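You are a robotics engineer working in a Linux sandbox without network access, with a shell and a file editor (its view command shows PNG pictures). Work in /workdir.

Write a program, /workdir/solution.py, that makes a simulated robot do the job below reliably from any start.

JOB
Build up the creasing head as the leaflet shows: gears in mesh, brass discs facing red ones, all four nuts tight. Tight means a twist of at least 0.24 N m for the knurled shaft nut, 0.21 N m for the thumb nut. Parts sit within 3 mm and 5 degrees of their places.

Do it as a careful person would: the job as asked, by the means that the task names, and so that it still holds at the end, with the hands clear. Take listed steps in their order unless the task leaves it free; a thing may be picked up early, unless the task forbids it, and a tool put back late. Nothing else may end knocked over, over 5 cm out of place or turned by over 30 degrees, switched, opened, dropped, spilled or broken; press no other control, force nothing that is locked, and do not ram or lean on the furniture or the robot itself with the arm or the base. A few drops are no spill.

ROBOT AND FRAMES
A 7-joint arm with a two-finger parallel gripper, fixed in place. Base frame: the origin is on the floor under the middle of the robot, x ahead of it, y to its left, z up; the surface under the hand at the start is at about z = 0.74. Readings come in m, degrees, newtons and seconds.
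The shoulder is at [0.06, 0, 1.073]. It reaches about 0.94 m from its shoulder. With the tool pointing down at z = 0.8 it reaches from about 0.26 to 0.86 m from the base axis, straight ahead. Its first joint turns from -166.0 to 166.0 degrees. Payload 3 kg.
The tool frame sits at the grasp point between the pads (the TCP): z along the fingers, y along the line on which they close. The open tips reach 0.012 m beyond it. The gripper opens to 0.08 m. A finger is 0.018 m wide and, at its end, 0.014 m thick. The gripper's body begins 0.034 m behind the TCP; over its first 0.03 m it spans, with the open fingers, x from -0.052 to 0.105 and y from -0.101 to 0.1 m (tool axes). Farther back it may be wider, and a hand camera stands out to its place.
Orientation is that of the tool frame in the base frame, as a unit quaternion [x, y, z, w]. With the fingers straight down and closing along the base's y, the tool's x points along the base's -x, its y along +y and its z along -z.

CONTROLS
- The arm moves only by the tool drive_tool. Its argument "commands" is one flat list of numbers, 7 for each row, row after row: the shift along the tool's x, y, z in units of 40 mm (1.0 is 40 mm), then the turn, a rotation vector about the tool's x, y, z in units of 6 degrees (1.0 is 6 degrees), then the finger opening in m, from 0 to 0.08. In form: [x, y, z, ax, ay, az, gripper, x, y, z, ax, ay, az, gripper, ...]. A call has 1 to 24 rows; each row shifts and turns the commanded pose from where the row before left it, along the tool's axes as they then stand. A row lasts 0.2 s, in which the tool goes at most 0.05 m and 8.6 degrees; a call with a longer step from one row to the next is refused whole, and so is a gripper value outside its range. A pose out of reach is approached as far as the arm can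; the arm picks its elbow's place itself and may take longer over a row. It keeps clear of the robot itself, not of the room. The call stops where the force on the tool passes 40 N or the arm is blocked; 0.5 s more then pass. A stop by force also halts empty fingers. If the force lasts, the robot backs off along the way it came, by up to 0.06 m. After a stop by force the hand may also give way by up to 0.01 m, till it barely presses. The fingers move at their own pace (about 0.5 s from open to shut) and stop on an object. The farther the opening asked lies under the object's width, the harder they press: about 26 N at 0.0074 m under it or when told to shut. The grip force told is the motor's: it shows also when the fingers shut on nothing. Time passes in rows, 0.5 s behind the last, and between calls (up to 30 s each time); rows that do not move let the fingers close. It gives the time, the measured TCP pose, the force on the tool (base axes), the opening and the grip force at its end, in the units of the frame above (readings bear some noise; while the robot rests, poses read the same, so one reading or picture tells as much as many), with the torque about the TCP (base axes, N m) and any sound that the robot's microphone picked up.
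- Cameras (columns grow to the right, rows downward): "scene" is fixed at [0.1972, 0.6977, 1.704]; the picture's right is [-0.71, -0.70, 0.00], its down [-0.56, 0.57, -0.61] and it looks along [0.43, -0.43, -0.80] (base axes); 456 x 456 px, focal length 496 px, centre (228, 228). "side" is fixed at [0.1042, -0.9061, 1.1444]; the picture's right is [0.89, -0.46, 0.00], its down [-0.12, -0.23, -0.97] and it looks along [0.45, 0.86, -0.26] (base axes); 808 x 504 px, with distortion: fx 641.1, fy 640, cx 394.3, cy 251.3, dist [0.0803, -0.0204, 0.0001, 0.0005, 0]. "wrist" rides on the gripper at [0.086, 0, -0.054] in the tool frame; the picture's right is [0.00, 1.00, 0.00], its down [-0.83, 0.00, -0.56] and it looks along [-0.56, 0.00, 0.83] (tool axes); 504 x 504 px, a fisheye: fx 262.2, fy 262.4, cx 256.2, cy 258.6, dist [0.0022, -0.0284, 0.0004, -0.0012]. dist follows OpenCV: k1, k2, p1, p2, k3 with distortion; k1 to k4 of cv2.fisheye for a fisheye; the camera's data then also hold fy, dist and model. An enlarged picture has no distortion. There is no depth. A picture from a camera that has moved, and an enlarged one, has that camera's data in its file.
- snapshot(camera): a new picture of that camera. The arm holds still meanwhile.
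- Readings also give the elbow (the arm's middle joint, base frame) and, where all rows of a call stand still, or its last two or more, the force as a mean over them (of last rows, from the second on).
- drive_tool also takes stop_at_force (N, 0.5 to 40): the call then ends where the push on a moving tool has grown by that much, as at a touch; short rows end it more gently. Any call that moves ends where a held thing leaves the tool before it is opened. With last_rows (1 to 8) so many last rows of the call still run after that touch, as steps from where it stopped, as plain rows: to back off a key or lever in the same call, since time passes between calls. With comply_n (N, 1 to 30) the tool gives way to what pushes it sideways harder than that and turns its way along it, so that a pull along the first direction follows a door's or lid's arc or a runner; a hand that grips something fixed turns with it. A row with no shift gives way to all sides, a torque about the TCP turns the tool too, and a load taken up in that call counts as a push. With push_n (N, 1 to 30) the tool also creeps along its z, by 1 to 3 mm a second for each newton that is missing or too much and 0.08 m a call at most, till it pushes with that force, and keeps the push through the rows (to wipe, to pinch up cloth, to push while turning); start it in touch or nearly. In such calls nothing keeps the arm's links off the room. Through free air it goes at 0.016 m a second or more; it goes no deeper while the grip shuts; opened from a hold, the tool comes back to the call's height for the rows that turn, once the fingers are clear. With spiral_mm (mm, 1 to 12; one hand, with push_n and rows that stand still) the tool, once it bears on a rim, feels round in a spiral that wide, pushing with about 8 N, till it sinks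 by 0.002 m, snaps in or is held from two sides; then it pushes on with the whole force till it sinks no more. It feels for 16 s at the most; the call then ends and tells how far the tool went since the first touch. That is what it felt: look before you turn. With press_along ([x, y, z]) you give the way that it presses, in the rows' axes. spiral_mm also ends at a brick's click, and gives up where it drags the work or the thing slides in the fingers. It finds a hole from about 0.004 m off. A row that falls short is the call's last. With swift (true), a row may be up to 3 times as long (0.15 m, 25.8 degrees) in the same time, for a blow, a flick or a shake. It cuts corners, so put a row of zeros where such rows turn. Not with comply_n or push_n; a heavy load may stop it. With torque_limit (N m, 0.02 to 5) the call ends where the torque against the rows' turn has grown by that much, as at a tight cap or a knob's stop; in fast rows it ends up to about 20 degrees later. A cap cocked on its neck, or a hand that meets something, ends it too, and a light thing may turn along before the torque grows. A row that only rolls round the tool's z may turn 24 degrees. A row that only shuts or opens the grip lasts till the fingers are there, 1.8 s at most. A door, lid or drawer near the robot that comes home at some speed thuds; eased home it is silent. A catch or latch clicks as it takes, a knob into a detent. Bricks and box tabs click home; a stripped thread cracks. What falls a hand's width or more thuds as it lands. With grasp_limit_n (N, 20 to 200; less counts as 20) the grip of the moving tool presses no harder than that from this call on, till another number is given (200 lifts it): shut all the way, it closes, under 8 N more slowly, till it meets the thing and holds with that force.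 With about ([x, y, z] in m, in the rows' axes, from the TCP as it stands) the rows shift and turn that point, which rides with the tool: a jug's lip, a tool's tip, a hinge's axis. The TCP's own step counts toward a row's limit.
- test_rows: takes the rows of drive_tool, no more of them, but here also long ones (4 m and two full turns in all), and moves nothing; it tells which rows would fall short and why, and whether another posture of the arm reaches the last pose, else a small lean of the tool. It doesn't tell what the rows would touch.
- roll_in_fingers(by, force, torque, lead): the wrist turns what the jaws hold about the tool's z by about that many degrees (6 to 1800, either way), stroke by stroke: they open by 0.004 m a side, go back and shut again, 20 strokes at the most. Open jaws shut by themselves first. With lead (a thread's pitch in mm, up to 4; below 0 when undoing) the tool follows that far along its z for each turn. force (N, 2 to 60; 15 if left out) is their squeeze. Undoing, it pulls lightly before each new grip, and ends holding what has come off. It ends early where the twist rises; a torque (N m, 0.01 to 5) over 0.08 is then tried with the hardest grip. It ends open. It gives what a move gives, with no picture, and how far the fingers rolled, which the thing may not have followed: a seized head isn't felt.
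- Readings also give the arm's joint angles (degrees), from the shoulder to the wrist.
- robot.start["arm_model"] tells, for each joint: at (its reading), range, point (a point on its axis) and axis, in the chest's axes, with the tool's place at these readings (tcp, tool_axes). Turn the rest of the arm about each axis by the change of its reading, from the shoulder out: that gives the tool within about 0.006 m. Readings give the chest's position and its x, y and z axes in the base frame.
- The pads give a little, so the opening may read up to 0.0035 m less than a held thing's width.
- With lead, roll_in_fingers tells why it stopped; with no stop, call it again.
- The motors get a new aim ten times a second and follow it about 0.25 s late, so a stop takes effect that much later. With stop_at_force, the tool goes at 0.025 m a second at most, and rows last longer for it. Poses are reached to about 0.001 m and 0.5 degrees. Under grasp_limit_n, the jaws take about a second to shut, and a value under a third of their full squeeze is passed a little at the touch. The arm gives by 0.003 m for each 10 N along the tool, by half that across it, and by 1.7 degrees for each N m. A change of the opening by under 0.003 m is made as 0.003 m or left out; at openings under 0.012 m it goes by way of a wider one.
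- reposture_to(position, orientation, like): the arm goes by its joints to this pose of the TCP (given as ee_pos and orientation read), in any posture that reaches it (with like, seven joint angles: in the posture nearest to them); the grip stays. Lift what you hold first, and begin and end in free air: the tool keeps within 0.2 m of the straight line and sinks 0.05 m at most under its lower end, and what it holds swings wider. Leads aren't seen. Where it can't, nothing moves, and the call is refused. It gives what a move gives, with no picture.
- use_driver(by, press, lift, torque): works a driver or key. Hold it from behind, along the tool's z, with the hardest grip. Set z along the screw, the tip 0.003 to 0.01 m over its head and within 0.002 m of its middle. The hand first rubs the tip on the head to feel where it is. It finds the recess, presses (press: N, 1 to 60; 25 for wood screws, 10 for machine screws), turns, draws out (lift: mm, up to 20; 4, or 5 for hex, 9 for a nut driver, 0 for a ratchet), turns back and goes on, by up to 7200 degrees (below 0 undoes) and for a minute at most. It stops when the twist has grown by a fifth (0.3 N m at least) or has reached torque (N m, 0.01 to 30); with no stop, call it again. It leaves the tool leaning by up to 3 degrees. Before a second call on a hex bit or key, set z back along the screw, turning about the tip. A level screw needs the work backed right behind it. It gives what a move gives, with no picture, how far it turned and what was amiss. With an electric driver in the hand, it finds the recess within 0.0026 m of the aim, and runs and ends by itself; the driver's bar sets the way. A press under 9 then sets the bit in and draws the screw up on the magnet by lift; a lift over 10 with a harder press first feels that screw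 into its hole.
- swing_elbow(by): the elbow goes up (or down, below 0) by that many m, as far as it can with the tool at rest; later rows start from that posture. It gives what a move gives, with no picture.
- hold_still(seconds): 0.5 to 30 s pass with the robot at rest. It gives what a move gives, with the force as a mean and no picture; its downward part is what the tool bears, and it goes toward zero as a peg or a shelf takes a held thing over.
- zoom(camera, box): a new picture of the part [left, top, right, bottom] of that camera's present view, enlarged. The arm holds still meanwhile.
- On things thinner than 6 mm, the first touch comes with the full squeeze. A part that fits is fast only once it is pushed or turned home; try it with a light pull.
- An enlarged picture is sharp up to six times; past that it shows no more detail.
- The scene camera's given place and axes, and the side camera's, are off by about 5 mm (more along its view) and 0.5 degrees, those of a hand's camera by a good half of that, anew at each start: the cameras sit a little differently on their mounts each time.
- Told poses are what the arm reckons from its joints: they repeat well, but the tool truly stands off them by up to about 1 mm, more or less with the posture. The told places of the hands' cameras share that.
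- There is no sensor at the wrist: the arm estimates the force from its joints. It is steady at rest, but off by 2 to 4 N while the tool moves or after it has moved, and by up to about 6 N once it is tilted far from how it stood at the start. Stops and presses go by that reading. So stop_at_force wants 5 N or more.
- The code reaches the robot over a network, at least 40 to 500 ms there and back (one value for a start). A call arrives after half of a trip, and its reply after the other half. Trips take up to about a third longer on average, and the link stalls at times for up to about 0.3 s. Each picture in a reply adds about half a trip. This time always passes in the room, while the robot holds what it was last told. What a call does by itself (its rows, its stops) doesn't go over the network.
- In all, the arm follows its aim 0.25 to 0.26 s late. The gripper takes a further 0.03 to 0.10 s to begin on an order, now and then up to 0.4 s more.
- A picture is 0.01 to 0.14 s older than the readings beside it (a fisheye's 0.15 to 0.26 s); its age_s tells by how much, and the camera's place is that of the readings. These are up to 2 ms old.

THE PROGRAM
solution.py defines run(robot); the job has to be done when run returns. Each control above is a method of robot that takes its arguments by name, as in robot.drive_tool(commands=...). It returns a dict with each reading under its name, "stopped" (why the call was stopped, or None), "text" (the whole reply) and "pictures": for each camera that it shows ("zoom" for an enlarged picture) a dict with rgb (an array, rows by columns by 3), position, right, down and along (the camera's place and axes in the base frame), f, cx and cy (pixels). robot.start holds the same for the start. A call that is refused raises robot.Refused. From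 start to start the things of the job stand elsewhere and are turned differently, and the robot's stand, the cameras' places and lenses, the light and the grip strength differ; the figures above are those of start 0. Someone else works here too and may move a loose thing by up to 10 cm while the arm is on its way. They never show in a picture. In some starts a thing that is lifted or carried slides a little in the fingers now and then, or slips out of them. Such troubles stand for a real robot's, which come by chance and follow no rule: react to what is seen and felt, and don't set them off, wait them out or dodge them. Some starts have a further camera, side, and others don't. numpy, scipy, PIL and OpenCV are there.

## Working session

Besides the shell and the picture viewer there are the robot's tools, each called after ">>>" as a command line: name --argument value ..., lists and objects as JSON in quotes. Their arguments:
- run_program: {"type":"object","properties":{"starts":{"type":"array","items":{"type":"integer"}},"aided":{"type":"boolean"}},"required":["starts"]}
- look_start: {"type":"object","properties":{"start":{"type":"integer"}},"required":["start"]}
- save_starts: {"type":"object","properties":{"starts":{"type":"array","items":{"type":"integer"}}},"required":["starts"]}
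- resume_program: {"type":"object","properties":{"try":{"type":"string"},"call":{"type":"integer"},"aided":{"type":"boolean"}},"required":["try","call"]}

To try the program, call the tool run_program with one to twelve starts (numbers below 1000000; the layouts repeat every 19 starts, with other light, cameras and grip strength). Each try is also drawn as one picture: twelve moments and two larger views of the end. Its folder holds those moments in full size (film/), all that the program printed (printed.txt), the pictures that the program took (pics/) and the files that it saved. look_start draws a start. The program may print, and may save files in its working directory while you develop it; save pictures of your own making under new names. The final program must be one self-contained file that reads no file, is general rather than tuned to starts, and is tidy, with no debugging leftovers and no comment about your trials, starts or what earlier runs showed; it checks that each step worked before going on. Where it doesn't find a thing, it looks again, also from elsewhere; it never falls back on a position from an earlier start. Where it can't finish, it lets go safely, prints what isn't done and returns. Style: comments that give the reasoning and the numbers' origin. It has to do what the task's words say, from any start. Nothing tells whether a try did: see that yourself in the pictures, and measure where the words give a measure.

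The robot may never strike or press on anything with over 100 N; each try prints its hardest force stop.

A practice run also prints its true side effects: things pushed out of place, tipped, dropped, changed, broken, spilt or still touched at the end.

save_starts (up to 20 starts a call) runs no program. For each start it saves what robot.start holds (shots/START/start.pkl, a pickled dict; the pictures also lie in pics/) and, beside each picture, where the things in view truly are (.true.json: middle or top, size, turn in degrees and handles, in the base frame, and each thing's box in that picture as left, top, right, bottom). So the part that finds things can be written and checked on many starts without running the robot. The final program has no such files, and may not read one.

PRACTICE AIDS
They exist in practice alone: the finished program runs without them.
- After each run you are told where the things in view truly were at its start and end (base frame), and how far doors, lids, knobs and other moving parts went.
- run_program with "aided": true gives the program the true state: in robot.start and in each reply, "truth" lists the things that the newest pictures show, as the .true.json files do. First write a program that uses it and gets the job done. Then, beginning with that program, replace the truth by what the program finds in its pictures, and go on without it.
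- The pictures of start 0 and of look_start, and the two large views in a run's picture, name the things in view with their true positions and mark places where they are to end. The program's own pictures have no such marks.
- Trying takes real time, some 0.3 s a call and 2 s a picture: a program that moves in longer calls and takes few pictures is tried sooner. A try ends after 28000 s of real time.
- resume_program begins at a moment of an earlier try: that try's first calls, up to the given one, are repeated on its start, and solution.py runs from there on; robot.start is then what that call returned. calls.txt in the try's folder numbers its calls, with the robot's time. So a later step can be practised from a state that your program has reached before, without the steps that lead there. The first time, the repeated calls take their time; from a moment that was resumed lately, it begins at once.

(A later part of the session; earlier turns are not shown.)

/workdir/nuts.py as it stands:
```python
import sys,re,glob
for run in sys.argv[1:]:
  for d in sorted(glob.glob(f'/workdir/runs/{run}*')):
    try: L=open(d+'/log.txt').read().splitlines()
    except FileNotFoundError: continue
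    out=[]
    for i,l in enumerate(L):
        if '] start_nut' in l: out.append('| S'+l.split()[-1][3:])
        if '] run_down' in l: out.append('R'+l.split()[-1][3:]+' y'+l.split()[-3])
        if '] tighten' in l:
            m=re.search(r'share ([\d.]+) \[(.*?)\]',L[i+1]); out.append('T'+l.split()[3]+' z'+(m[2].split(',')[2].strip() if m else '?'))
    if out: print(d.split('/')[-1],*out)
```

>>> run_program --starts '[97,98,99,103,106,107,109,110,102,105,113,120]'

```text
start 97: the program ran to its end; ended at 1454 s after 1014 calls; force stops 0; side effects: none; picture: runs/035_start97/film.png
truly, at the start (base frame, m): drive gear middle [0.453, 0.247, 0.746], turned -174.0 degrees; short blue spacer middle [0.819, -0.321, 0.746], turned 29.0 degrees; brass creasing disc middle [0.753, -0.176, 0.747], turned 118.0 degrees; long yellow spacer middle [0.582, -0.234, 0.754], turned 172.0 degrees; brass creasing disc middle [0.642, 0.121, 0.747], turned 115.0 degrees; medium green spacer middle [0.741, -0.533, 0.75], turned 77.0 degrees; brass creasing disc middle [0.385, 0.154, 0.747], turned -23.0 degrees; drive gear middle [0.502, -0.031, 0.746], turned 147.0 degrees; short blue spacer middle [0.456, -0.291, 0.746], turned -96.0 degrees; red grooved disc middle [0.551, -0.336, 0.747], turned -133.0 degrees; long yellow spacer middle [0.779, -0.009, 0.754], turned 35.0 degrees; red grooved disc middle [0.662, -0.51, 0.747], turned 125.0 degrees; medium green spacer middle [0.559, 0.134, 0.75], turned -85.0 degrees; red grooved disc middle [0.41, -0.629, 0.747], turned 157.0 degrees; bridge bar middle [0.442, -0.175, 0.746], turned -27.0 degrees; knurled shaft nut middle [0.845, -0.243, 0.747], turned 174.0 degrees
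truly, at the end (base frame, m): drive gear middle [0.66, -0.175, 0.766], turned -158.0 degrees; short blue spacer middle [0.66, -0.175, 0.778], turned 9.0 degrees; brass creasing disc middle [0.66, -0.175, 0.867], turned 106.0 degrees; long yellow spacer middle [0.66, -0.175, 0.812], turned 169.0 degrees; brass creasing disc middle [0.66, -0.175, 0.791], turned 123.0 degrees; medium green spacer middle [0.66, -0.175, 0.85], turned 65.0 degrees; brass creasing disc middle [0.66, -0.175, 0.833], turned -33.0 degrees; drive gear middle [0.66, -0.225, 0.766], turned 147.0 degrees; short blue spacer middle [0.66, -0.225, 0.778], turned -93.0 degrees; red grooved disc middle [0.66, -0.225, 0.791], turned -125.0 degrees; long yellow spacer middle [0.66, -0.226, 0.812], turned 4.0 degrees; red grooved disc middle [0.66, -0.225, 0.833], turned 121.0 degrees; medium green spacer middle [0.66, -0.225, 0.85], turned -91.0 degrees; red grooved disc middle [0.66, -0.225, 0.867], turned 147.0 degrees; bridge bar middle [0.66, -0.2, 0.905], turned 90.0 degrees; knurled shaft nut middle [0.66, -0.175, 0.881], turned -138.0 degrees
done 25 sim 1454s real 2224s

start 98: the program ran to its end; ended at 1460 s after 929 calls; force stops 0; side effects: none; picture: runs/035_start98/film.png
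truly, at the start (base frame, m): drive gear middle [0.538, 0.327, 0.746], turned -125.0 degrees; short blue spacer middle [0.867, -0.227, 0.746], turned 5.0 degrees; brass creasing disc middle [0.711, 0.327, 0.747], turned -129.0 degrees; long yellow spacer middle [0.594, -0.087, 0.754], turned 65.0 degrees; brass creasing disc middle [0.552, 0.226, 0.747], turned -8.0 degrees; medium green spacer middle [0.623, -0.303, 0.75], turned -132.0 degrees; brass creasing disc middle [0.502, 0.547, 0.747], turned 66.0 degrees; drive gear middle [0.544, 0.463, 0.746], turned 26.0 degrees; short blue spacer middle [0.551, 0.136, 0.746], turned 34.0 degrees; red grooved disc middle [0.56, 0.057, 0.747], turned -174.0 degrees; long yellow spacer middle [0.746, 0.072, 0.754], turned -163.0 degrees; red grooved disc middle [0.839, 0.078, 0.747], turned -73.0 degrees; medium green spacer middle [0.646, 0.596, 0.75], turned -78.0 degrees; red grooved disc middle [0.416, -0.116, 0.747], turned -6.0 degrees; bridge bar middle [0.451, 0.037, 0.746], turned 79.0 degrees; knurled shaft nut middle [0.657, -0.17, 0.747], turned 110.0 degrees
truly, at the end (base frame, m): drive gear middle [0.66, 0.125, 0.766], turned -139.0 degrees; short blue spacer middle [0.66, 0.175, 0.778], turned -28.0 degrees; brass creasing disc middle [0.66, 0.175, 0.867], turned -140.0 degrees; long yellow spacer middle [0.66, 0.125, 0.812], turned 48.0 degrees; brass creasing disc middle [0.66, 0.175, 0.791], turned -57.0 degrees; medium green spacer middle [0.66, 0.125, 0.85], turned -128.0 degrees; brass creasing disc middle [0.66, 0.175, 0.833], turned 61.0 degrees; drive gear middle [0.66, 0.175, 0.766], turned 37.0 degrees; short blue spacer middle [0.66, 0.125, 0.778], turned 65.0 degrees; red grooved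 disc middle [0.66, 0.125, 0.791], turned -143.0 degrees; long yellow spacer middle [0.66, 0.175, 0.812], turned 38.0 degrees; red grooved disc middle [0.66, 0.125, 0.833], turned -77.0 degrees; medium green spacer middle [0.66, 0.175, 0.85], turned -90.0 degrees; red grooved disc middle [0.66, 0.125, 0.867], turned -16.0 degrees; bridge bar middle [0.66, 0.149, 0.905], turned 90.0 degrees; knurled shaft nut middle [0.66, 0.125, 0.881], turned 116.0 degrees
Trying again: the long yellow spacer slipped out of the fingers.
Trying again: the medium green spacer slipped out of the fingers.
Trying again: the medium green spacer slipped out of the fingers.
done 25 sim 1460s real 2302s

start 99: the program ran to its end; ended at 1357 s after 905 calls; force stops 0; side effects: none; picture: runs/035_start99/film.png
truly, at the start (base frame, m): drive gear middle [0.521, 0.318, 0.746], turned -94.0 degrees; short blue spacer middle [0.54, -0.305, 0.746], turned -95.0 degrees; brass creasing disc middle [0.64, 0.444, 0.747], turned 157.0 degrees; long yellow spacer middle [0.593, 0.055, 0.754], turned -169.0 degrees; brass creasing disc middle [0.722, 0.289, 0.747], turned 168.0 degrees; medium green spacer middle [0.387, -0.347, 0.75], turned 96.0 degrees; brass creasing disc middle [0.61, 0.322, 0.747], turned -121.0 degrees; drive gear middle [0.379, 0.326, 0.746], turned -79.0 degrees; short blue spacer middle [0.777, -0.069, 0.746], turned 10.0 degrees; red grooved disc middle [0.821, -0.247, 0.747], turned 96.0 degrees; long yellow spacer middle [0.751, 0.367, 0.754], turned 4.0 degrees; red grooved disc middle [0.398, -0.217, 0.747], turned 56.0 degrees; medium green spacer middle [0.712, 0.476, 0.75], turned -109.0 degrees; red grooved disc middle [0.687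, -0.305, 0.747], turned -81.0 degrees; bridge bar middle [0.521, 0.064, 0.746], turned 97.0 degrees; knurled shaft nut middle [0.728, -0.003, 0.747], turned 171.0 degrees
truly, at the end (base frame, m): drive gear middle [0.66, 0.025, 0.766], turned -93.0 degrees; short blue spacer middle [0.66, 0.025, 0.778], turned -94.0 degrees; brass creasing disc middle [0.66, 0.075, 0.867], turned 147.0 degrees; long yellow spacer middle [0.66, 0.075, 0.812], turned -171.0 degrees; brass creasing disc middle [0.66, 0.075, 0.833], turned 156.0 degrees; medium green spacer middle [0.66, 0.025, 0.85], turned 96.0 degrees; brass creasing disc middle [0.66, 0.075, 0.791], turned -118.0 degrees; drive gear middle [0.66, 0.075, 0.766], turned -79.0 degrees; short blue spacer middle [0.66, 0.075, 0.778], turned 33.0 degrees; red grooved disc middle [0.66, 0.025, 0.867], turned 91.0 degrees; long yellow spacer middle [0.66, 0.025, 0.812], turned 48.0 degrees; red grooved disc middle [0.66, 0.025, 0.791], turned 55.0 degrees; medium green spacer middle [0.66, 0.075, 0.85], turned -112.0 degrees; red grooved disc middle [0.66, 0.025, 0.833], turned -74.0 degrees; bridge bar middle [0.66, 0.049, 0.905], turned 90.0 degrees; knurled shaft nut middle [0.66, 0.075, 0.881], turned -174.0 degrees
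Trying again: the short blue spacer is no longer where it was seen.
done 25 sim 1357s real 2165s

start 103: the program ran to its end; ended at 588 s after 315 calls; force stops 0; side effects: none; picture: runs/035_start103/film.png
truly, at the start (base frame, m): drive gear middle [0.824, 0.151, 0.746], turned -37.0 degrees; short blue spacer middle [0.55, -0.235, 0.746], turned -11.0 degrees; brass creasing disc middle [0.623, 0.472, 0.747], turned -93.0 degrees; long yellow spacer middle [0.675, -0.238, 0.754], turned 111.0 degrees; brass creasing disc middle [0.357, 0.31, 0.747], turned 102.0 degrees; medium green spacer middle [0.586, 0.128, 0.75], turned 134.0 degrees; brass creasing disc middle [0.41, 0.544, 0.747], turned 121.0 degrees; drive gear middle [0.571, 0.374, 0.746], turned -138.0 degrees; short blue spacer middle [0.916, -0.012, 0.746], turned 88.0 degrees; red grooved disc middle [0.556, -0.344, 0.747], turned 150.0 degrees; long yellow spacer middle [0.772, 0.275, 0.754], turned 168.0 degrees; red grooved disc middle [0.475, -0.218, 0.747], turned 34.0 degrees; medium green spacer middle [0.746, 0.518, 0.75], turned 140.0 degrees; red grooved disc middle [0.704, -0.108, 0.747], turned 30.0 degrees; bridge bar middle [0.49, 0.04, 0.746], turned 83.0 degrees; knurled shaft nut middle [0.631, -0.07, 0.747], turned 79.0 degrees
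truly, at the end (base frame, m): drive gear middle [0.66, 0.175, 0.766], turned -38.0 degrees; short blue spacer middle [0.66, 0.125, 0.778], turned -24.0 degrees; brass creasing disc middle [0.66, 0.175, 0.833], turned -100.0 degrees; long yellow spacer middle [0.66, 0.125, 0.812], turned 92.0 degrees; brass creasing disc middle [0.66, 0.175, 0.791], turned 106.0 degrees; medium green spacer middle [0.66, 0.175, 0.85], turned 85.0 degrees; brass creasing disc middle [0.41, 0.544, 0.747], turned 121.0 degrees; drive gear middle [0.66, 0.125, 0.766], turned -133.0 degrees; short blue spacer middle [0.66, 0.175, 0.778], turned 59.0 degrees; red grooved disc middle [0.66, 0.125, 0.867], turned 148.0 degrees; long yellow spacer middle [0.66, 0.175, 0.812], turned 172.0 degrees; red grooved disc middle [0.66, 0.125, 0.833], turned 40.0 degrees; medium green spacer middle [0.66, 0.125, 0.85], turned 123.0 degrees; red grooved disc middle [0.66, 0.125, 0.791], turned 31.0 degrees; bridge bar middle [0.49, 0.04, 0.746], turned 83.0 degrees; knurled shaft nut middle [0.631, -0.07, 0.747], turned 79.0 degrees
Trying again: the arm's way was not free.
Trying again: the arm's way was not free.
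Trying again: the arm's way was not free.
Trying again: the arm's way was not free.
Trying again: the arm's way was not free.
Trying again: the arm's way was not free.
Trying again: the arm's way was not free.
Trying again: the arm's way was not free.
Trying again: the arm's way was not free.
Trying again: the arm's way was not free.
STUCK 15 too many attempts went wrong
done 15 sim 588s real 805s

start 106: the program ran to its end; ended at 1278 s after 888 calls; force stops 0; side effects: none; picture: runs/035_start106/film.png
truly, at the start (base frame, m): drive gear middle [0.539, 0.107, 0.746], turned 174.0 degrees; short blue spacer middle [0.766, -0.5, 0.746], turned -10.0 degrees; brass creasing disc middle [0.777, 0.399, 0.747], turned 28.0 degrees; long yellow spacer middle [0.652, -0.205, 0.754], turned 126.0 degrees; brass creasing disc middle [0.755, 0.268, 0.747], turned -87.0 degrees; medium green spacer middle [0.577, -0.354, 0.75], turned 87.0 degrees; brass creasing disc middle [0.621, 0.381, 0.747], turned -152.0 degrees; drive gear middle [0.423, -0.019, 0.746], turned -121.0 degrees; short blue spacer middle [0.69, -0.456, 0.746], turned -31.0 degrees; red grooved disc middle [0.783, -0.015, 0.747], turned -127.0 degrees; long yellow spacer middle [0.584, -0.001, 0.754], turned 151.0 degrees; red grooved disc middle [0.767, -0.121, 0.747], turned -18.0 degrees; medium green spacer middle [0.785, 0.122, 0.75], turned 145.0 degrees; red grooved disc middle [0.421, -0.392, 0.747], turned 165.0 degrees; bridge bar middle [0.517, -0.156, 0.746], turned 94.0 degrees; knurled shaft nut middle [0.444, -0.223, 0.747], turned 147.0 degrees
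truly, at the end (base frame, m): drive gear middle [0.66, -0.075, 0.766], turned 176.0 degrees; short blue spacer middle [0.66, -0.025, 0.778], turned 15.0 degrees; brass creasing disc middle [0.66, -0.025, 0.867], turned 36.0 degrees; long yellow spacer middle [0.66, -0.025, 0.812], turned 158.0 degrees; brass creasing disc middle [0.66, -0.025, 0.791], turned -91.0 degrees; medium green spacer middle [0.66, -0.025, 0.85], turned 80.0 degrees; brass creasing disc middle [0.66, -0.025, 0.833], turned -166.0 degrees; drive gear middle [0.66, -0.025, 0.766], turned -115.0 degrees; short blue spacer middle [0.66, -0.075, 0.778], turned -28.0 degrees; red grooved disc middle [0.66, -0.075, 0.833], turned -144.0 degrees; long yellow spacer middle [0.66, -0.075, 0.812], turned -144.0 degrees; red grooved disc middle [0.66, -0.075, 0.867], turned -32.0 degrees; medium green spacer middle [0.66, -0.075, 0.85], turned -178.0 degrees; red grooved disc middle [0.66, -0.075, 0.791], turned 150.0 degrees; bridge bar middle [0.66, -0.05, 0.905], turned 90.0 degrees; knurled shaft nut middle [0.66, -0.075, 0.881], turned 159.0 degrees
Trying again: the bar did not go over the studs.
done 25 sim 1278s real 1981s

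start 107: the program ran to its end; ended at 1318 s after 914 calls; force stops 0; side effects: none; picture: runs/035_start107/film.png
truly, at the start (base frame, m): drive gear middle [0.76, 0.365, 0.746], turned -88.0 degrees; short blue spacer middle [0.568, -0.082, 0.746], turned -54.0 degrees; brass creasing disc middle [0.387, 0.539, 0.747], turned 119.0 degrees; long yellow spacer middle [0.891, 0.015, 0.754], turned 132.0 degrees; brass creasing disc middle [0.507, 0.49, 0.747], turned -107.0 degrees; medium green spacer middle [0.684, -0.01, 0.75], turned -76.0 degrees; brass creasing disc middle [0.568, 0.243, 0.747], turned -111.0 degrees; drive gear middle [0.77, 0.237, 0.746], turned 67.0 degrees; short blue spacer middle [0.776, -0.003, 0.746], turned -168.0 degrees; red grooved disc middle [0.366, -0.142, 0.747], turned -62.0 degrees; long yellow spacer middle [0.781, 0.136, 0.754], turned 47.0 degrees; red grooved disc middle [0.685, -0.131, 0.747], turned -141.0 degrees; medium green spacer middle [0.509, 0.354, 0.75], turned -73.0 degrees; red grooved disc middle [0.816, -0.189, 0.747], turned 2.0 degrees; bridge bar middle [0.495, 0.074, 0.746], turned 43.0 degrees; knurled shaft nut middle [0.595, -0.32, 0.747], turned -139.0 degrees
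truly, at the end (base frame, m): drive gear middle [0.66, 0.125, 0.766], turned -87.0 degrees; short blue spacer middle [0.66, 0.125, 0.778], turned -45.0 degrees; brass creasing disc middle [0.66, 0.175, 0.867], turned 112.0 degrees; long yellow spacer middle [0.66, 0.125, 0.812], turned 137.0 degrees; brass creasing disc middle [0.66, 0.175, 0.833], turned -118.0 degrees; medium green spacer middle [0.66, 0.175, 0.85], turned -80.0 degrees; brass creasing disc middle [0.66, 0.175, 0.791], turned -49.0 degrees; drive gear middle [0.66, 0.175, 0.766], turned 76.0 degrees; short blue spacer middle [0.66, 0.175, 0.778], turned -174.0 degrees; red grooved disc middle [0.66, 0.125, 0.833], turned -75.0 degrees; long yellow spacer middle [0.66, 0.175, 0.812], turned 19.0 degrees; red grooved disc middle [0.66, 0.125, 0.791], turned -133.0 degrees; medium green spacer middle [0.66, 0.125, 0.85], turned -75.0 degrees; red grooved disc middle [0.66, 0.125, 0.867], turned -6.0 degrees; bridge bar middle [0.66, 0.15, 0.905], turned 90.0 degrees; knurled shaft nut middle [0.66, 0.175, 0.881], turned -101.0 degrees
Trying again: the drive gear slipped out of the fingers.
Trying again: the brass disc slipped out of the fingers.
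done 25 sim 1318s real 2105s

start 109: the program ran to its end; ended at 367 s after 193 calls; force stops 0; side effects: none; picture: runs/035_start109/film.png
truly, at the start (base frame, m): drive gear middle [0.585, 0.331, 0.746], turned 103.0 degrees; short blue spacer middle [0.428, -0.017, 0.746], turned -178.0 degrees; brass creasing disc middle [0.751, 0.093, 0.747], turned -128.0 degrees; long yellow spacer middle [0.9, -0.163, 0.754], turned 28.0 degrees; brass creasing disc middle [0.752, 0.386, 0.747], turned 116.0 degrees; medium green spacer middle [0.586, -0.194, 0.75], turned 49.0 degrees; brass creasing disc middle [0.608, 0.486, 0.747], turned -155.0 degrees; drive gear middle [0.44, 0.436, 0.746], turned -172.0 degrees; short blue spacer middle [0.53, -0.271, 0.746], turned 63.0 degrees; red grooved disc middle [0.755, -0.254, 0.747], turned 179.0 degrees; long yellow spacer middle [0.774, 0.482, 0.754], turned 80.0 degrees; red grooved disc middle [0.387, 0.119, 0.747], turned -115.0 degrees; medium green spacer middle [0.663, 0.351, 0.75], turned -100.0 degrees; red grooved disc middle [0.427, -0.102, 0.747], turned 71.0 degrees; bridge bar middle [0.419, 0.314, 0.746], turned 12.0 degrees; knurled shaft nut middle [0.549, 0.094, 0.747], turned -94.0 degrees
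truly, at the end (base frame, m): drive gear middle [0.66, 0.124, 0.766], turned 130.0 degrees; short blue spacer middle [0.66, 0.125, 0.778], turned 174.0 degrees; brass creasing disc middle [0.751, 0.093, 0.747], turned -128.0 degrees; long yellow spacer middle [0.66, 0.125, 0.812], turned -36.0 degrees; brass creasing disc middle [0.66, 0.175, 0.791], turned 124.0 degrees; medium green spacer middle [0.586, -0.194, 0.75], turned 49.0 degrees; brass creasing disc middle [0.608, 0.486, 0.747], turned -155.0 degrees; drive gear middle [0.66, 0.175, 0.766], turned -176.0 degrees; short blue spacer middle [0.66, 0.175, 0.778], turned 75.0 degrees; red grooved disc middle [0.755, -0.254, 0.747], turned 179.0 degrees; long yellow spacer middle [0.801, 0.537, 0.754], turned 62.0 degrees; red grooved disc middle [0.66, 0.125, 0.791], turned -105.0 degrees; medium green spacer middle [0.663, 0.351, 0.75], turned -100.0 degrees; red grooved disc middle [0.427, -0.102, 0.747], turned 71.0 degrees; bridge bar middle [0.419, 0.314, 0.746], turned 12.0 degrees; knurled shaft nut middle [0.549, 0.094, 0.747], turned -94.0 degrees
Trying again: the drive gear slipped out of the fingers.
Trying again: the drive gear slipped out of the fingers.
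Trying again: the long yellow spacer slipped out of the fingers.
STUCK 9 the hand cannot get at the long yellow spacer
done 9 sim 367s real 489s

start 110: the program ran to its end; ended at 1344 s after 867 calls; force stops 0; side effects: none; picture: runs/035_start110/film.png
truly, at the start (base frame, m): drive gear middle [0.672, 0.377, 0.746], turned 104.0 degrees; short blue spacer middle [0.55, -0.161, 0.746], turned -67.0 degrees; brass creasing disc middle [0.669, 0.219, 0.747], turned 115.0 degrees; long yellow spacer middle [0.652, -0.176, 0.754], turned 13.0 degrees; brass creasing disc middle [0.577, 0.357, 0.747], turned -157.0 degrees; medium green spacer middle [0.786, -0.175, 0.75], turned 141.0 degrees; brass creasing disc middle [0.612, 0.461, 0.747], turned -88.0 degrees; drive gear middle [0.368, 0.222, 0.746], turned -124.0 degrees; short blue spacer middle [0.737, 0.125, 0.746], turned -164.0 degrees; red grooved disc middle [0.743, 0.06, 0.747], turned 99.0 degrees; long yellow spacer middle [0.446, -0.047, 0.754], turned -44.0 degrees; red grooved disc middle [0.808, -0.085, 0.747], turned 28.0 degrees; medium green spacer middle [0.77, 0.456, 0.75], turned -23.0 degrees; red grooved disc middle [0.415, -0.172, 0.747], turned 73.0 degrees; bridge bar middle [0.545, 0.089, 0.746], turned -85.0 degrees; knurled shaft nut middle [0.77, -0.261, 0.747], turned 53.0 degrees
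truly, at the end (base frame, m): drive gear middle [0.66, 0.075, 0.766], turned 103.0 degrees; short blue spacer middle [0.66, 0.025, 0.778], turned -69.0 degrees; brass creasing disc middle [0.66, 0.075, 0.791], turned 102.0 degrees; long yellow spacer middle [0.66, 0.075, 0.812], turned 8.0 degrees; brass creasing disc middle [0.66, 0.075, 0.833], turned -166.0 degrees; medium green spacer middle [0.66, 0.025, 0.85], turned 135.0 degrees; brass creasing disc middle [0.66, 0.075, 0.867], turned -100.0 degrees; drive gear middle [0.66, 0.025, 0.766], turned -113.0 degrees; short blue spacer middle [0.66, 0.075, 0.778], turned -150.0 degrees; red grooved disc middle [0.66, 0.025, 0.867], turned 90.0 degrees; long yellow spacer middle [0.66, 0.025, 0.812], turned -31.0 degrees; red grooved disc middle [0.66, 0.025, 0.833], turned 23.0 degrees; medium green spacer middle [0.66, 0.075, 0.85], turned -35.0 degrees; red grooved disc middle [0.66, 0.025, 0.791], turned 80.0 degrees; bridge bar middle [0.66, 0.051, 0.905], turned -90.0 degrees; knurled shaft nut middle [0.66, 0.075, 0.881], turned 77.0 degrees
done 25 sim 1343s real 1996s

start 102: the program ran to its end; ended at 1558 s after 900 calls; force stops 0; side effects: none; picture: runs/035_start102/film.png
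truly, at the start (base frame, m): drive gear middle [0.519, 0.346, 0.746], turned -38.0 degrees; short blue spacer middle [0.704, -0.283, 0.746], turned 88.0 degrees; brass creasing disc middle [0.746, 0.251, 0.747], turned 36.0 degrees; long yellow spacer middle [0.768, 0.185, 0.754], turned 2.0 degrees; brass creasing disc middle [0.551, 0.465, 0.747], turned -136.0 degrees; medium green spacer middle [0.425, -0.177, 0.75], turned -126.0 degrees; brass creasing disc middle [0.573, 0.197, 0.747], turned -35.0 degrees; drive gear middle [0.729, 0.541, 0.746], turned 158.0 degrees; short blue spacer middle [0.696, -0.126, 0.746], turned -81.0 degrees; red grooved disc middle [0.547, -0.145, 0.747], turned 59.0 degrees; long yellow spacer middle [0.745, 0.341, 0.754], turned 93.0 degrees; red grooved disc middle [0.571, -0.228, 0.747], turned 41.0 degrees; medium green spacer middle [0.679, 0.282, 0.75], turned -113.0 degrees; red grooved disc middle [0.815, -0.206, 0.747], turned -71.0 degrees; bridge bar middle [0.489, -0.03, 0.746], turned -29.0 degrees; knurled shaft nut middle [0.749, -0.124, 0.747], turned 82.0 degrees
truly, at the end (base frame, m): drive gear middle [0.66, 0.025, 0.766], turned -28.0 degrees; short blue spacer middle [0.66, 0.025, 0.778], turned 85.0 degrees; brass creasing disc middle [0.66, 0.075, 0.833], turned 28.0 degrees; long yellow spacer middle [0.66, 0.075, 0.812], turned 1.0 degrees; brass creasing disc middle [0.66, 0.075, 0.867], turned -146.0 degrees; medium green spacer middle [0.66, 0.075, 0.85], turned -135.0 degrees; brass creasing disc middle [0.66, 0.075, 0.791], turned -34.0 degrees; drive gear middle [0.66, 0.075, 0.766], turned 178.0 degrees; short blue spacer middle [0.66, 0.075, 0.778], turned -73.0 degrees; red grooved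 disc middle [0.66, 0.025, 0.791], turned 44.0 degrees; long yellow spacer middle [0.66, 0.025, 0.812], turned 86.0 degrees; red grooved disc middle [0.66, 0.025, 0.833], turned 39.0 degrees; medium green spacer middle [0.66, 0.025, 0.85], turned -119.0 degrees; red grooved disc middle [0.66, 0.025, 0.867], turned -83.0 degrees; bridge bar middle [0.66, 0.049, 0.905], turned 90.0 degrees; knurled shaft nut middle [0.66, 0.075, 0.881], turned 103.0 degrees
Trying again: the drive gear is no longer where it was seen.
Trying again: the brass disc slipped out of the fingers.
done 25 sim 1558s real 2331s

start 105: the program ran to its end; ended at 1370 s after 938 calls; force stops 0; side effects: none; picture: runs/035_start105/film.png
truly, at the start (base frame, m): drive gear middle [0.713, 0.367, 0.746], turned 153.0 degrees; short blue spacer middle [0.561, -0.289, 0.746], turned 105.0 degrees; brass creasing disc middle [0.637, 0.088, 0.747], turned -82.0 degrees; long yellow spacer middle [0.722, -0.251, 0.754], turned -134.0 degrees; brass creasing disc middle [0.431, 0.166, 0.747], turned -43.0 degrees; medium green spacer middle [0.573, -0.346, 0.75], turned -14.0 degrees; brass creasing disc middle [0.822, 0.102, 0.747], turned -145.0 degrees; drive gear middle [0.6, -0.113, 0.746], turned 64.0 degrees; short blue spacer middle [0.746, -0.512, 0.746], turned -76.0 degrees; red grooved disc middle [0.657, -0.394, 0.747], turned -111.0 degrees; long yellow spacer middle [0.747, 0.144, 0.754], turned 64.0 degrees; red grooved disc middle [0.854, -0.162, 0.747], turned 67.0 degrees; medium green spacer middle [0.842, 0.361, 0.75], turned 10.0 degrees; red grooved disc middle [0.64, -0.25, 0.747], turned -18.0 degrees; bridge bar middle [0.498, -0.133, 0.746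], turned 84.0 degrees; knurled shaft nut middle [0.82, -0.25, 0.747], turned -94.0 degrees
truly, at the end (base frame, m): drive gear middle [0.71, -0.075, 0.766], turned 160.0 degrees; short blue spacer middle [0.71, -0.125, 0.778], turned 95.0 degrees; brass creasing disc middle [0.71, -0.075, 0.791], turned -86.0 degrees; long yellow spacer middle [0.71, -0.075, 0.812], turned -129.0 degrees; brass creasing disc middle [0.71, -0.075, 0.867], turned -54.0 degrees; medium green spacer middle [0.71, -0.125, 0.85], turned -25.0 degrees; brass creasing disc middle [0.71, -0.075, 0.833], turned -149.0 degrees; drive gear middle [0.71, -0.125, 0.766], turned 100.0 degrees; short blue spacer middle [0.71, -0.075, 0.778], turned -109.0 degrees; red grooved disc middle [0.71, -0.125, 0.833], turned -114.0 degrees; long yellow spacer middle [0.71, -0.125, 0.812], turned 65.0 degrees; red grooved disc middle [0.71, -0.125, 0.867], turned 50.0 degrees; medium green spacer middle [0.71, -0.075, 0.85], turned 2.0 degrees; red grooved disc middle [0.71, -0.125, 0.791], turned 7.0 degrees; bridge bar middle [0.71, -0.1, 0.905], turned -90.0 degrees; knurled shaft nut middle [0.71, -0.075, 0.881], turned -72.0 degrees
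done 25 sim 1370s real 2148s

start 113: the program ran to its end; ended at 1721 s after 1039 calls; force stops 0; side effects: none; picture: runs/035_start113/film.png
truly, at the start (base frame, m): drive gear middle [0.326, -0.273, 0.746], turned 130.0 degrees; short blue spacer middle [0.095, -0.81, 0.746], turned 128.0 degrees; brass creasing disc middle [0.429, -0.455, 0.747], turned -6.0 degrees; long yellow spacer middle [0.501, -0.639, 0.754], turned 40.0 degrees; brass creasing disc middle [0.816, -0.338, 0.747], turned -111.0 degrees; medium green spacer middle [0.168, -0.495, 0.75], turned 37.0 degrees; brass creasing disc middle [0.61, -0.428, 0.747], turned 47.0 degrees; drive gear middle [0.604, -0.273, 0.746], turned 84.0 degrees; short blue spacer middle [0.543, -0.587, 0.746], turned 85.0 degrees; red grooved disc middle [0.273, -0.676, 0.747], turned -90.0 degrees; long yellow spacer middle [0.565, -0.341, 0.754], turned 135.0 degrees; red grooved disc middle [0.16, -0.75, 0.747], turned -82.0 degrees; medium green spacer middle [0.579, -0.498, 0.75], turned -15.0 degrees; red grooved disc middle [0.08, -0.578, 0.747], turned -99.0 degrees; bridge bar middle [0.231, -0.468, 0.746], turned -48.0 degrees; knurled shaft nut middle [0.504, -0.711, 0.747], turned 63.0 degrees
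truly, at the end (base frame, m): drive gear middle [0.414, -0.591, 0.766], turned 125.0 degrees; short blue spacer middle [0.414, -0.59, 0.778], turned 126.0 degrees; brass creasing disc middle [0.449, -0.555, 0.791], turned 54.0 degrees; long yellow spacer middle [0.449, -0.555, 0.812], turned 42.0 degrees; brass creasing disc middle [0.449, -0.555, 0.867], turned -117.0 degrees; medium green spacer middle [0.449, -0.555, 0.85], turned 34.0 degrees; brass creasing disc middle [0.449, -0.555, 0.833], turned 45.0 degrees; drive gear middle [0.449, -0.555, 0.766], turned 82.0 degrees; short blue spacer middle [0.45, -0.555, 0.778], turned 107.0 degrees; red grooved disc middle [0.414, -0.59, 0.791], turned -81.0 degrees; long yellow spacer middle [0.414, -0.591, 0.812], turned 131.0 degrees; red grooved disc middle [0.414, -0.591, 0.833], turned -82.0 degrees; medium green spacer middle [0.414, -0.59, 0.85], turned -17.0 degrees; red grooved disc middle [0.413, -0.591, 0.867], turned -103.0 degrees; bridge bar middle [0.431, -0.573, 0.905], turned 45.0 degrees; knurled shaft nut middle [0.414, -0.59, 0.881], turned 84.0 degrees
STUCK 22 the thumb nut does not get tight
done 22 sim 1721s real 2556s

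start 120: the program ran to its end; ended at 1476 s after 988 calls; force stops 0; side effects: none; picture: runs/035_start120/film.png
truly, at the start (base frame, m): drive gear middle [0.503, -0.004, 0.746], turned 13.0 degrees; short blue spacer middle [0.474, -0.124, 0.746], turned -159.0 degrees; brass creasing disc middle [0.673, 0.223, 0.747], turned 17.0 degrees; long yellow spacer middle [0.459, -0.334, 0.754], turned -140.0 degrees; brass creasing disc middle [0.641, 0.494, 0.747], turned 45.0 degrees; medium green spacer middle [0.857, -0.103, 0.75], turned 138.0 degrees; brass creasing disc middle [0.618, 0.35, 0.747], turned 84.0 degrees; drive gear middle [0.559, 0.184, 0.746], turned -102.0 degrees; short blue spacer middle [0.797, -0.1, 0.746], turned 118.0 degrees; red grooved disc middle [0.801, -0.028, 0.747], turned 91.0 degrees; long yellow spacer middle [0.815, 0.426, 0.754], turned -178.0 degrees; red grooved disc middle [0.705, -0.27, 0.747], turned 88.0 degrees; medium green spacer middle [0.777, 0.144, 0.75], turned -136.0 degrees; red grooved disc middle [0.594, -0.409, 0.747], turned -153.0 degrees; bridge bar middle [0.604, 0.024, 0.746], turned -81.0 degrees; knurled shaft nut middle [0.647, -0.175, 0.747], turned -38.0 degrees
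truly, at the end (base frame, m): drive gear middle [0.71, -0.025, 0.766], turned 10.0 degrees; short blue spacer middle [0.71, -0.025, 0.778], turned -179.0 degrees; brass creasing disc middle [0.71, 0.025, 0.791], turned 27.0 degrees; long yellow spacer middle [0.71, -0.025, 0.812], turned -142.0 degrees; brass creasing disc middle [0.71, 0.025, 0.867], turned 38.0 degrees; medium green spacer middle [0.71, 0.025, 0.85], turned 132.0 degrees; brass creasing disc middle [0.71, 0.025, 0.833], turned 81.0 degrees; drive gear middle [0.71, 0.025, 0.766], turned -93.0 degrees; short blue spacer middle [0.71, 0.025, 0.778], turned 116.0 degrees; red grooved disc middle [0.71, -0.025, 0.867], turned 85.0 degrees; long yellow spacer middle [0.71, 0.025, 0.812], turned -162.0 degrees; red grooved disc middle [0.71, -0.025, 0.791], turned 67.0 degrees; medium green spacer middle [0.71, -0.025, 0.85], turned -127.0 degrees; red grooved disc middle [0.71, -0.025, 0.833], turned -157.0 degrees; bridge bar middle [0.71, 0.0, 0.905], turned -90.0 degrees; knurled shaft nut middle [0.71, -0.025, 0.881], turned -18.0 degrees
Trying again: the drive gear slipped out of the fingers.
Trying again: the brass disc slipped out of the fingers.
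Trying again: the medium green spacer slipped out of the fingers.
done 25 sim 1476s real 2199s
```

```bash
cd /workdir; python3 nuts.py 035; echo; tail -24 runs/035_start103/log.txt | cut -c1-170 | head -12; echo; tail -16 runs/035_start109/log.txt | cut -c1-170; echo; grep -A30 '== 21' runs/035_start113/log.txt | cut -c1-150; echo; grep -A14 '== 20' runs/035_start106/log.txt | cut -c1-170
```

```text
035_start102 | S443 R336 y100 T0.61 z-0.1 | S442 R340 y63 T0.61 z-0.0 | S777 R703 y130 T0.59 z-0.1 | S777 R703 y145 T0.53 z-0.1
035_start105 | S444 R342 y76 T0.50 z0.3 | S444 R347 y94 T0.00 z-0.1 R334 y107 T0.69 z-0.5 | S778 R695 y-10 T0.58 z-0.2 | S776 R702 y134 T0.55 z-0.8
035_start106 | S444 R342 y59 T0.59 z0.0 | S445 R342 y61 T0.67 z0.0 | S779 R704 y112 T0.54 z-0.0 | S778 R703 y134 T0.60 z-0.4
035_start107 | S440 R338 y66 T0.38 z0.5 | S442 R335 y86 T0.30 z0.2 | S777 R703 y156 T0.36 z0.2 | S779 R705 y147 T0.26 z-0.1
035_start110 | S443 R341 y56 T0.58 z-0.2 | S444 R342 y57 T0.50 z-0.2 | S780 R706 y121 T0.44 z-0.1 | S779 R705 y145 T0.56 z-0.2
035_start113 | S443 R341 y10 T0.42 z0.5 | S442 R340 y13 T0.35 z0.3 | S796 R722 y-63 T0.43 z1.8 R718 y83 T0.39 z1.5 R715 y80 T0.42 z1.7 R717 y79 T0.42 z1.6 R715 y76 T0.34 z1.7 R716 y-8 T0.35 z1.7
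035_start120 | S445 R329 y86 T0.45 z0.0 | S433 R331 y60 T0.33 z-0.2 | S775 R692 y142 T0.46 z0.0 | S775 R701 y151 T0.39 z-0.1
035_start97 | S443 R331 y40 T0.54 z-0.7 | S444 R347 y52 T0.00 z1.5 R341 y51 T0.45 z0.2 | S777 R711 y59 T0.00 z0.6 R697 y110 T0.41 z-0.0 | S778 R703 y115 T0.28 z-0.3
035_start98 | S441 R339 y56 T0.63 z0.3 | S441 R339 y78 T0.50 z-0.0 | S777 R703 y144 T0.51 z-0.0 | S775 R701 y156 T0.56 z-0.1
035_start99 | S441 R334 y110 T0.45 z-0.0 | S443 R341 y60 T0.44 z-0.0 | S777 R703 y97 T0.53 z-0.0 | S774 R699 y159 T0.38 z-0.3

[281 541s] let_go z 0.8844 yaw 90.0
[284 545s]    behold red disc share 0.81 [-0.2, -0.2, 0.0] [-0.0, 0.0]
[284 545s] == 15 put a brass disc on the shaft by the yellow label
[284 545s] choose brass disc at [-252.1, 396.3] doubt 2.4 yaw 90 tilt 0 op 65 lift 0 aside 0 swing 0 room 5.0
[285 549s] PRINT Trying again: the arm's way was not free.
[287 550s] choose brass disc at [-250.1, 393.7] doubt 2.5 yaw 90 tilt 0 op 65 lift 0 aside 0 swing 0 room 5.0
[288 553s] PRINT Trying again: the arm's way was not free.
[290 554s] choose brass disc at [-248.6, 394.5] doubt 2.5 yaw 90 tilt 0 op 65 lift 0 aside 0 swing 0 room 5.0
[291 556s] PRINT Trying again: the arm's way was not free.
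[293 557s] choose brass disc at [-248.6, 394.5] doubt 2.5 yaw 90 tilt 0 op 65 lift 0 aside 0 swing 0 room 5.0
[294 560s] PRINT Trying again: the arm's way was not free.
[296 561s] choose brass disc at [-248.6, 394.5] doubt 2.5 yaw 90 tilt 0 op 65 lift 0 aside 0 swing 0 room 5.0

[163 288s] choose long yellow spacer at [240.3, -313.1] doubt 10.6 yaw 150 tilt 24 op 44 lift 0 aside 0 swing 0 room 5.0
[166 297s]    hover long yellow spacer share 0.69 [0.9, -0.1, 0.0] [-0.0, -0.0]
[169 304s] take width 0.0275 grip 33.0 z 0.7571 F [-1.5  0.6  1.4] swivel 8
[169 304s] get_at long yellow spacer yaw 150 tilt 24 op 44 lift 0 aside 0 swing 0 room 5.0
[175 315s] set_down [-145.0, -310.0] z 0.7569
[175 315s] choose long yellow spacer at [-145.0, -310.0] doubt 8.0 yaw 90 tilt 0 op 44 lift 0 aside 0 swing 0 room 5.0
[179 320s]    hover long yellow spacer share 0.78 [-0.6, -3.7, -0.1] [-0.0, 0.0]
[182 327s] take width 0.0275 grip 33.1 z 0.7532 F [-1.4  1.1  1.7] swivel -3
[182 327s] get_at long yellow spacer yaw 90 tilt 0 op 44 lift 0 aside 0 swing 0 room 5.0
[185 332s]    inspect long yellow spacer share 0.90 [-0.3, 0.0, 1.0] [-0.1, 0.0]
[189 339s] let_go z 0.885 yaw 90.0
[192 343s]    behold long yellow spacer share 0.67 [0.4, 0.1, -0.2] [0.0, 0.0]
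[192 343s] == 9 put a long yellow spacer on the shaft by the yellow label
[192 343s] choose long yellow spacer at [140.2, 387.3] doubt 1.5 NONE
[192 343s] get_at long yellow spacer NONE
[192 343s] PRINT STUCK 9 the hand cannot get at the long yellow spacer

[698 1269s] == 21 start the thumb nut by the red label
[698 1269s] choose thumb nut at [-61.3, 149.4] doubt 1.1 yaw 98 tilt 0 op 44 lift 0 aside 0 swing 0 room 5.0
[701 1276s]    hover thumb nut share 0.64 [1.8, 1.5, 0.0] [-0.0, -0.0]
[704 1283s] take width 0.0273 grip 30.4 z 0.753 F [0.2 0.5 4.4] swivel 42
[704 1283s] get_at thumb nut yaw 98 tilt 0 op 44 lift 0 aside 0 swing 0 room 5.0
[707 1288s]    inspect thumb nut share 0.84 [-1.2, 0.0, 1.9] [0.7, 0.0]
[718 1310s] let_go z 0.9305 yaw -93.4
[718 1310s] start_nut underside 0.1796
[718 1310s] == 22 tighten the thumb nut by the red label
[763 1395s] run_down z 0.9265 yaw -63 underside 0.1722
[800 1435s] tighten 0.43 yaw 1
[803 1438s]    behold thumb nut share 0.71 [0.3, -0.2, 1.8] [0.0, 0.0]
[810 1453s] run_down z 0.9258 yaw 83 underside 0.1718
[847 1490s] tighten 0.39 yaw 1
[850 1493s]    behold thumb nut share 0.72 [0.5, -0.2, 1.5] [0.0, 0.0]
[857 1508s] run_down z 0.9257 yaw 80 underside 0.1715
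[894 1546s] tighten 0.42 yaw 1
[897 1550s]    behold thumb nut share 0.72 [0.4, -0.1, 1.7] [0.0, 0.0]
[904 1564s] run_down z 0.9258 yaw 79 underside 0.1717
[941 1601s] tighten 0.42 yaw 1
[944 1604s]    behold thumb nut share 0.74 [0.7, -0.2, 1.6] [0.0, 0.0]
[951 1619s] run_down z 0.9258 yaw 76 underside 0.1715
[988 1657s] tighten 0.34 yaw 1
[991 1660s]    behold thumb nut share 0.73 [0.5, -0.3, 1.7] [0.0, -0.0]
[998 1676s] run_down z 0.9242 yaw -8 underside 0.1716
[1035 1716s] tighten 0.35 yaw 1
[1038 1719s]    behold thumb nut share 0.72 [0.6, -0.3, 1.7] [0.0, 0.0]
[1038 1719s] PRINT STUCK 22 the thumb nut does not get tight

[638 928s] == 20 lay the bridge bar on
[638 928s] choose bridge bar at [-144.3, -99.1] doubt 2.6 yaw 96 tilt 0 op 46 lift 0 aside 0 swing 0 room 5.0
[641 933s]    hover bridge bar share 0.70 [-7.2, -0.7, 0.0] [0.0, -2.1]
[644 939s] take width 0.0297 grip 44.8 z 0.7533 F [0.5 1.2 2.9] swivel -11
[644 939s] get_at bridge bar yaw 96 tilt 0 op 46 lift 0 aside 0 swing 0 room 5.0
[647 943s]    inspect bridge bar share 0.58 [-0.8, -0.0, 0.9] [0.2, 0.1]
[651 950s] PRINT Trying again: the bar did not go over the studs.
[654 952s]    inspect bridge bar share 0.60 [0.3, -0.0, 0.9] [0.0, 0.1]
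[659 961s] let_go z 0.9121 yaw 90.0
[662 965s]    behold bridge bar share 0.61 [-0.1, -0.1, 0.4] [0.1, 0.0]
[662 965s] == 21 start the thumb nut by the red label
[662 965s] choose thumb nut at [-0.4, 254.6] doubt 1.8 yaw 90 tilt 0 op 44 lift 0 aside 0 swing 0 room 5.0
[665 970s]    hover thumb nut share 0.73 [0.1, -2.6, -0.0] [0.0, 0.0]
[668 977s] take width 0.0269 grip 45.0 z 0.7539 F [-0.3 -0.4  1.7] swivel -10
[668 977s] get_at thumb nut yaw 90 tilt 0 op 44 lift 0 aside 0 swing 0 room 5.0
```

```bash
cd /workdir && sed -n '283,289p' runs/035_start103/trace.txt | cut -c1-700; echo; grep -n -B12 -A14 'yellow spacer slipped' runs/035_start109/log.txt | cut -c1-170; echo; grep -E 'survey|feel_table|behold' runs/035_start113/log.txt | cut -c1-170 | head -22; echo; grep -E 'survey|feel_table|behold' runs/024_start18/log.txt | cut -c1-170 | (head -3; tail -6)
```

```text
283 [728] drive_tool {'commands': 12} 545.2 [0.57, 0.124, 0.9781] [0.001, 1.0, -0.001, 0.0] [-0.5, -0.1, 1.6] [-0.06, 0.02, 0.05] 0.08 0.0 [134.6, -5.8, -120.5, 129.6, -6.9, 47.7, 18.8] None {}
284 [730] zoom {'camera': 'wrist', 'box': [211, 280, 297, 365]}
285 [733] drive_tool {'commands': 12} 549.0 [0.4742, 0.4635, 0.9779] [-0.581, 0.814, 0.002, -0.003] [0.6, -0.2, -0.5] [0.03, 0.08, 0.0] 0.0647 0.0 [163.8, -70.6, -88.8, 103.0, -70.5, 86.7, 15.5] None {'out of reach, approached as far as the arm can': 'row 10 (row 10: joint 1 at its end (1 is at the shoulder); short by 0.022 m and 4.0 degrees)'}
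286 [734] drive_tool {'commands': 1} 550.2 [0.4741, 0.4635, 0.9779] [-0.581, 0.814, 0.002, -0.003] [0.6, -0.1, -0.5] [0.04, 0.06, 0.02] 0.08 0.0 [163.8, -70.6, -88.9, 103.0, -70.4, 86.7, 15.5] None {'mean force': [0.65, -0.14, -0.45]}
287 [736] snapshot {'camera': 'wrist'}
288 [738] drive_tool {'commands': 3} 552.8 [0.4731, 0.4641, 0.9779] [-0.583, 0.813, 0.001, 0.0] [0.5, 0.3, -0.5] [0.01, -0.01, -0.03] 0.0647 0.0 [163.7, -68.0, -90.4, 103.5, -68.5, 84.5, 14.7] None {'out of reach, approached as far as the arm can': 'row 1 (row 1: joint 1 at its end (1 is at the shoulder); short by 0.033 m and 6.0 degrees)'}
289 [739] drive_tool {'commands': 1} 553.7 [0.4731, 0.4641, 0.9779] [-0.583, 0.813, 0.001, 0.0] [0.5, 0.3, -0.5] [0.02, 0.0, 0.0] 0.08 0.0 [163.7, -68.0, -90.4, 103.5, -68.5, 84.5, 14.7] None {'mean force': [0.5, 0.28, -0.49]}

58-[128 225s]    hover brass disc share 0.76 [-1.0, -0.8, 0.0] [-0.0, 0.0]
59-[131 232s] take width 0.0483 grip 32.7 z 0.7529 F [-1.2  0.2  0.7] swivel -0
60-[131 232s] get_at brass disc yaw 90 tilt 0 op 65 lift 0 aside 0 swing 0 room 5.0
61-[134 236s]    inspect brass disc share 0.85 [0.1, -0.0, 1.0] [0.0, 0.0]
62-[138 242s] let_go z 0.8845 yaw 90.0
63-[141 246s]    behold brass disc share 0.68 [-0.7, -0.2, -0.8] [-0.0, 0.0]
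64-[141 246s] == 8 put a long yellow spacer on the shaft by the red label
65-[141 246s] choose long yellow spacer at [114.5, 331.4] doubt 5.5 yaw 38 tilt -24 op 44 lift 0 aside 0 swing 0 room 5.1
66-[146 254s]    hover long yellow spacer share 0.87 [0.4, 1.2, 0.0] [0.0, 0.0]
67-[152 269s]    hover long yellow spacer share 0.72 [-0.4, -0.7, -0.0] [-0.0, 0.0]
68-[155 275s] take width 0.0272 grip 33.1 z 0.7562 F [-1.4  0.9  0.6] swivel 0
69-[155 275s] get_at long yellow spacer yaw 38 tilt -24 op 44 lift 0 aside 0 swing 0 room 5.1
70:[156 276s] PRINT Trying again: the long yellow spacer slipped out of the fingers.
71-[163 288s]   FALLEN long yellow spacer share 0.84 [140.2, 387.3, 0.0] yaw -28 lean 90 1s
72-[163 288s] search long yellow spacer 1 True
73-[163 288s] choose long yellow spacer at [240.3, -313.1] doubt 10.6 yaw 150 tilt 24 op 44 lift 0 aside 0 swing 0 room 5.0
74-[166 297s]    hover long yellow spacer share 0.69 [0.9, -0.1, 0.0] [-0.0, -0.0]
75-[169 304s] take width 0.0275 grip 33.0 z 0.7571 F [-1.5  0.6  1.4] swivel 8
76-[169 304s] get_at long yellow spacer yaw 150 tilt 24 op 44 lift 0 aside 0 swing 0 room 5.0
77-[175 315s] set_down [-145.0, -310.0] z 0.7569
78-[175 315s] choose long yellow spacer at [-145.0, -310.0] doubt 8.0 yaw 90 tilt 0 op 44 lift 0 aside 0 swing 0 room 5.0
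79-[179 320s]    hover long yellow spacer share 0.78 [-0.6, -3.7, -0.1] [-0.0, 0.0]
80-[182 327s] take width 0.0275 grip 33.1 z 0.7532 F [-1.4  1.1  1.7] swivel -3
81-[182 327s] get_at long yellow spacer yaw 90 tilt 0 op 44 lift 0 aside 0 swing 0 room 5.0
82-[185 332s]    inspect long yellow spacer share 0.90 [-0.3, 0.0, 1.0] [-0.1, 0.0]
83-[189 339s] let_go z 0.885 yaw 90.0
84-[192 343s]    behold long yellow spacer share 0.67 [0.4, 0.1, -0.2] [0.0, 0.0]

[22 45s] feel_table 0.7381 was 0.7396 F [0.2 0.  1.4]
[22 45s] survey base [431.0, -573.2, 738.1] -45.05 mount [0.1, -0.7, 0.1, -1.5, 3.8, -0.4] parts drive:2 blue:2 yellow:2 green:2 brass:3 red:3 shaft:2 thumb:2 bridge:1
[75 234s]    behold drive gear share 0.62 [0.2, 0.1, -0.3] [0.0, -9.2]
[91 265s]    behold drive gear share 0.62 [0.4, 0.1, -0.6] [0.0, 1.5]
[120 322s]    behold short blue spacer share 0.62 [-0.0, -0.0, -0.4] [0.0, 0.0]
[153 384s]    behold short blue spacer share 0.63 [0.5, -0.1, -0.0] [0.0, -0.0]
[169 413s]    behold red disc share 0.70 [-0.1, -0.2, -0.6] [-0.0, 0.0]
[185 442s]    behold brass disc share 0.69 [0.1, 0.1, -0.6] [0.0, -0.0]
[201 472s]    behold long yellow spacer share 0.70 [0.1, -0.0, 0.4] [0.0, 0.0]
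[230 527s]    behold long yellow spacer share 0.67 [-0.3, 0.1, -0.2] [-0.0, 0.0]
[246 556s]    behold red disc share 0.73 [-0.0, -0.7, -0.7] [-0.0, 0.0]
[262 588s]    behold brass disc share 0.71 [-0.4, -0.2, 0.0] [-0.0, 0.0]
[278 617s]    behold medium green spacer share 0.71 [0.1, 0.2, 0.0] [0.0, 0.0]
[294 646s]    behold medium green spacer share 0.70 [-0.1, -0.1, 0.2] [-0.0, 0.0]
[310 676s]    behold red disc share 0.86 [-0.5, -0.8, -0.6] [-0.0, 0.0]
[342 737s]    behold brass disc share 0.79 [-0.1, -0.1, -0.3] [0.0, 0.0]
[505 976s]    behold shaft nut share 0.68 [-0.1, 0.2, 0.5] [-0.0, -0.0]
[681 1235s]    behold shaft nut share 0.69 [0.0, 0.0, 0.3] [-0.0, -0.0]
[698 1269s]    behold bridge bar share 0.67 [0.0, -0.1, 1.5] [0.1, 0.1]
[803 1438s]    behold thumb nut share 0.71 [0.3, -0.2, 1.8] [0.0, 0.0]
[850 1493s]    behold thumb nut share 0.72 [0.5, -0.2, 1.5] [0.0, 0.0]
[897 1550s]    behold thumb nut share 0.72 [0.4, -0.1, 1.7] [0.0, 0.0]

[22 36s] feel_table 0.7390 was 0.7386 F [1.  0.6 0.6]
[22 36s] survey base [431.1, -572.9, 739.0] -45.02 mount [-0.3, 3.9, -2.1, -4.3, -6.8, -2.5] parts drive:2 blue:2 yellow:2 green:2 brass:3 red:3 shaft:2 thumb:2 bridge:1
[88 265s]    behold drive gear share 0.64 [-0.0, 0.1, -0.5] [-0.0, 5.3]
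```

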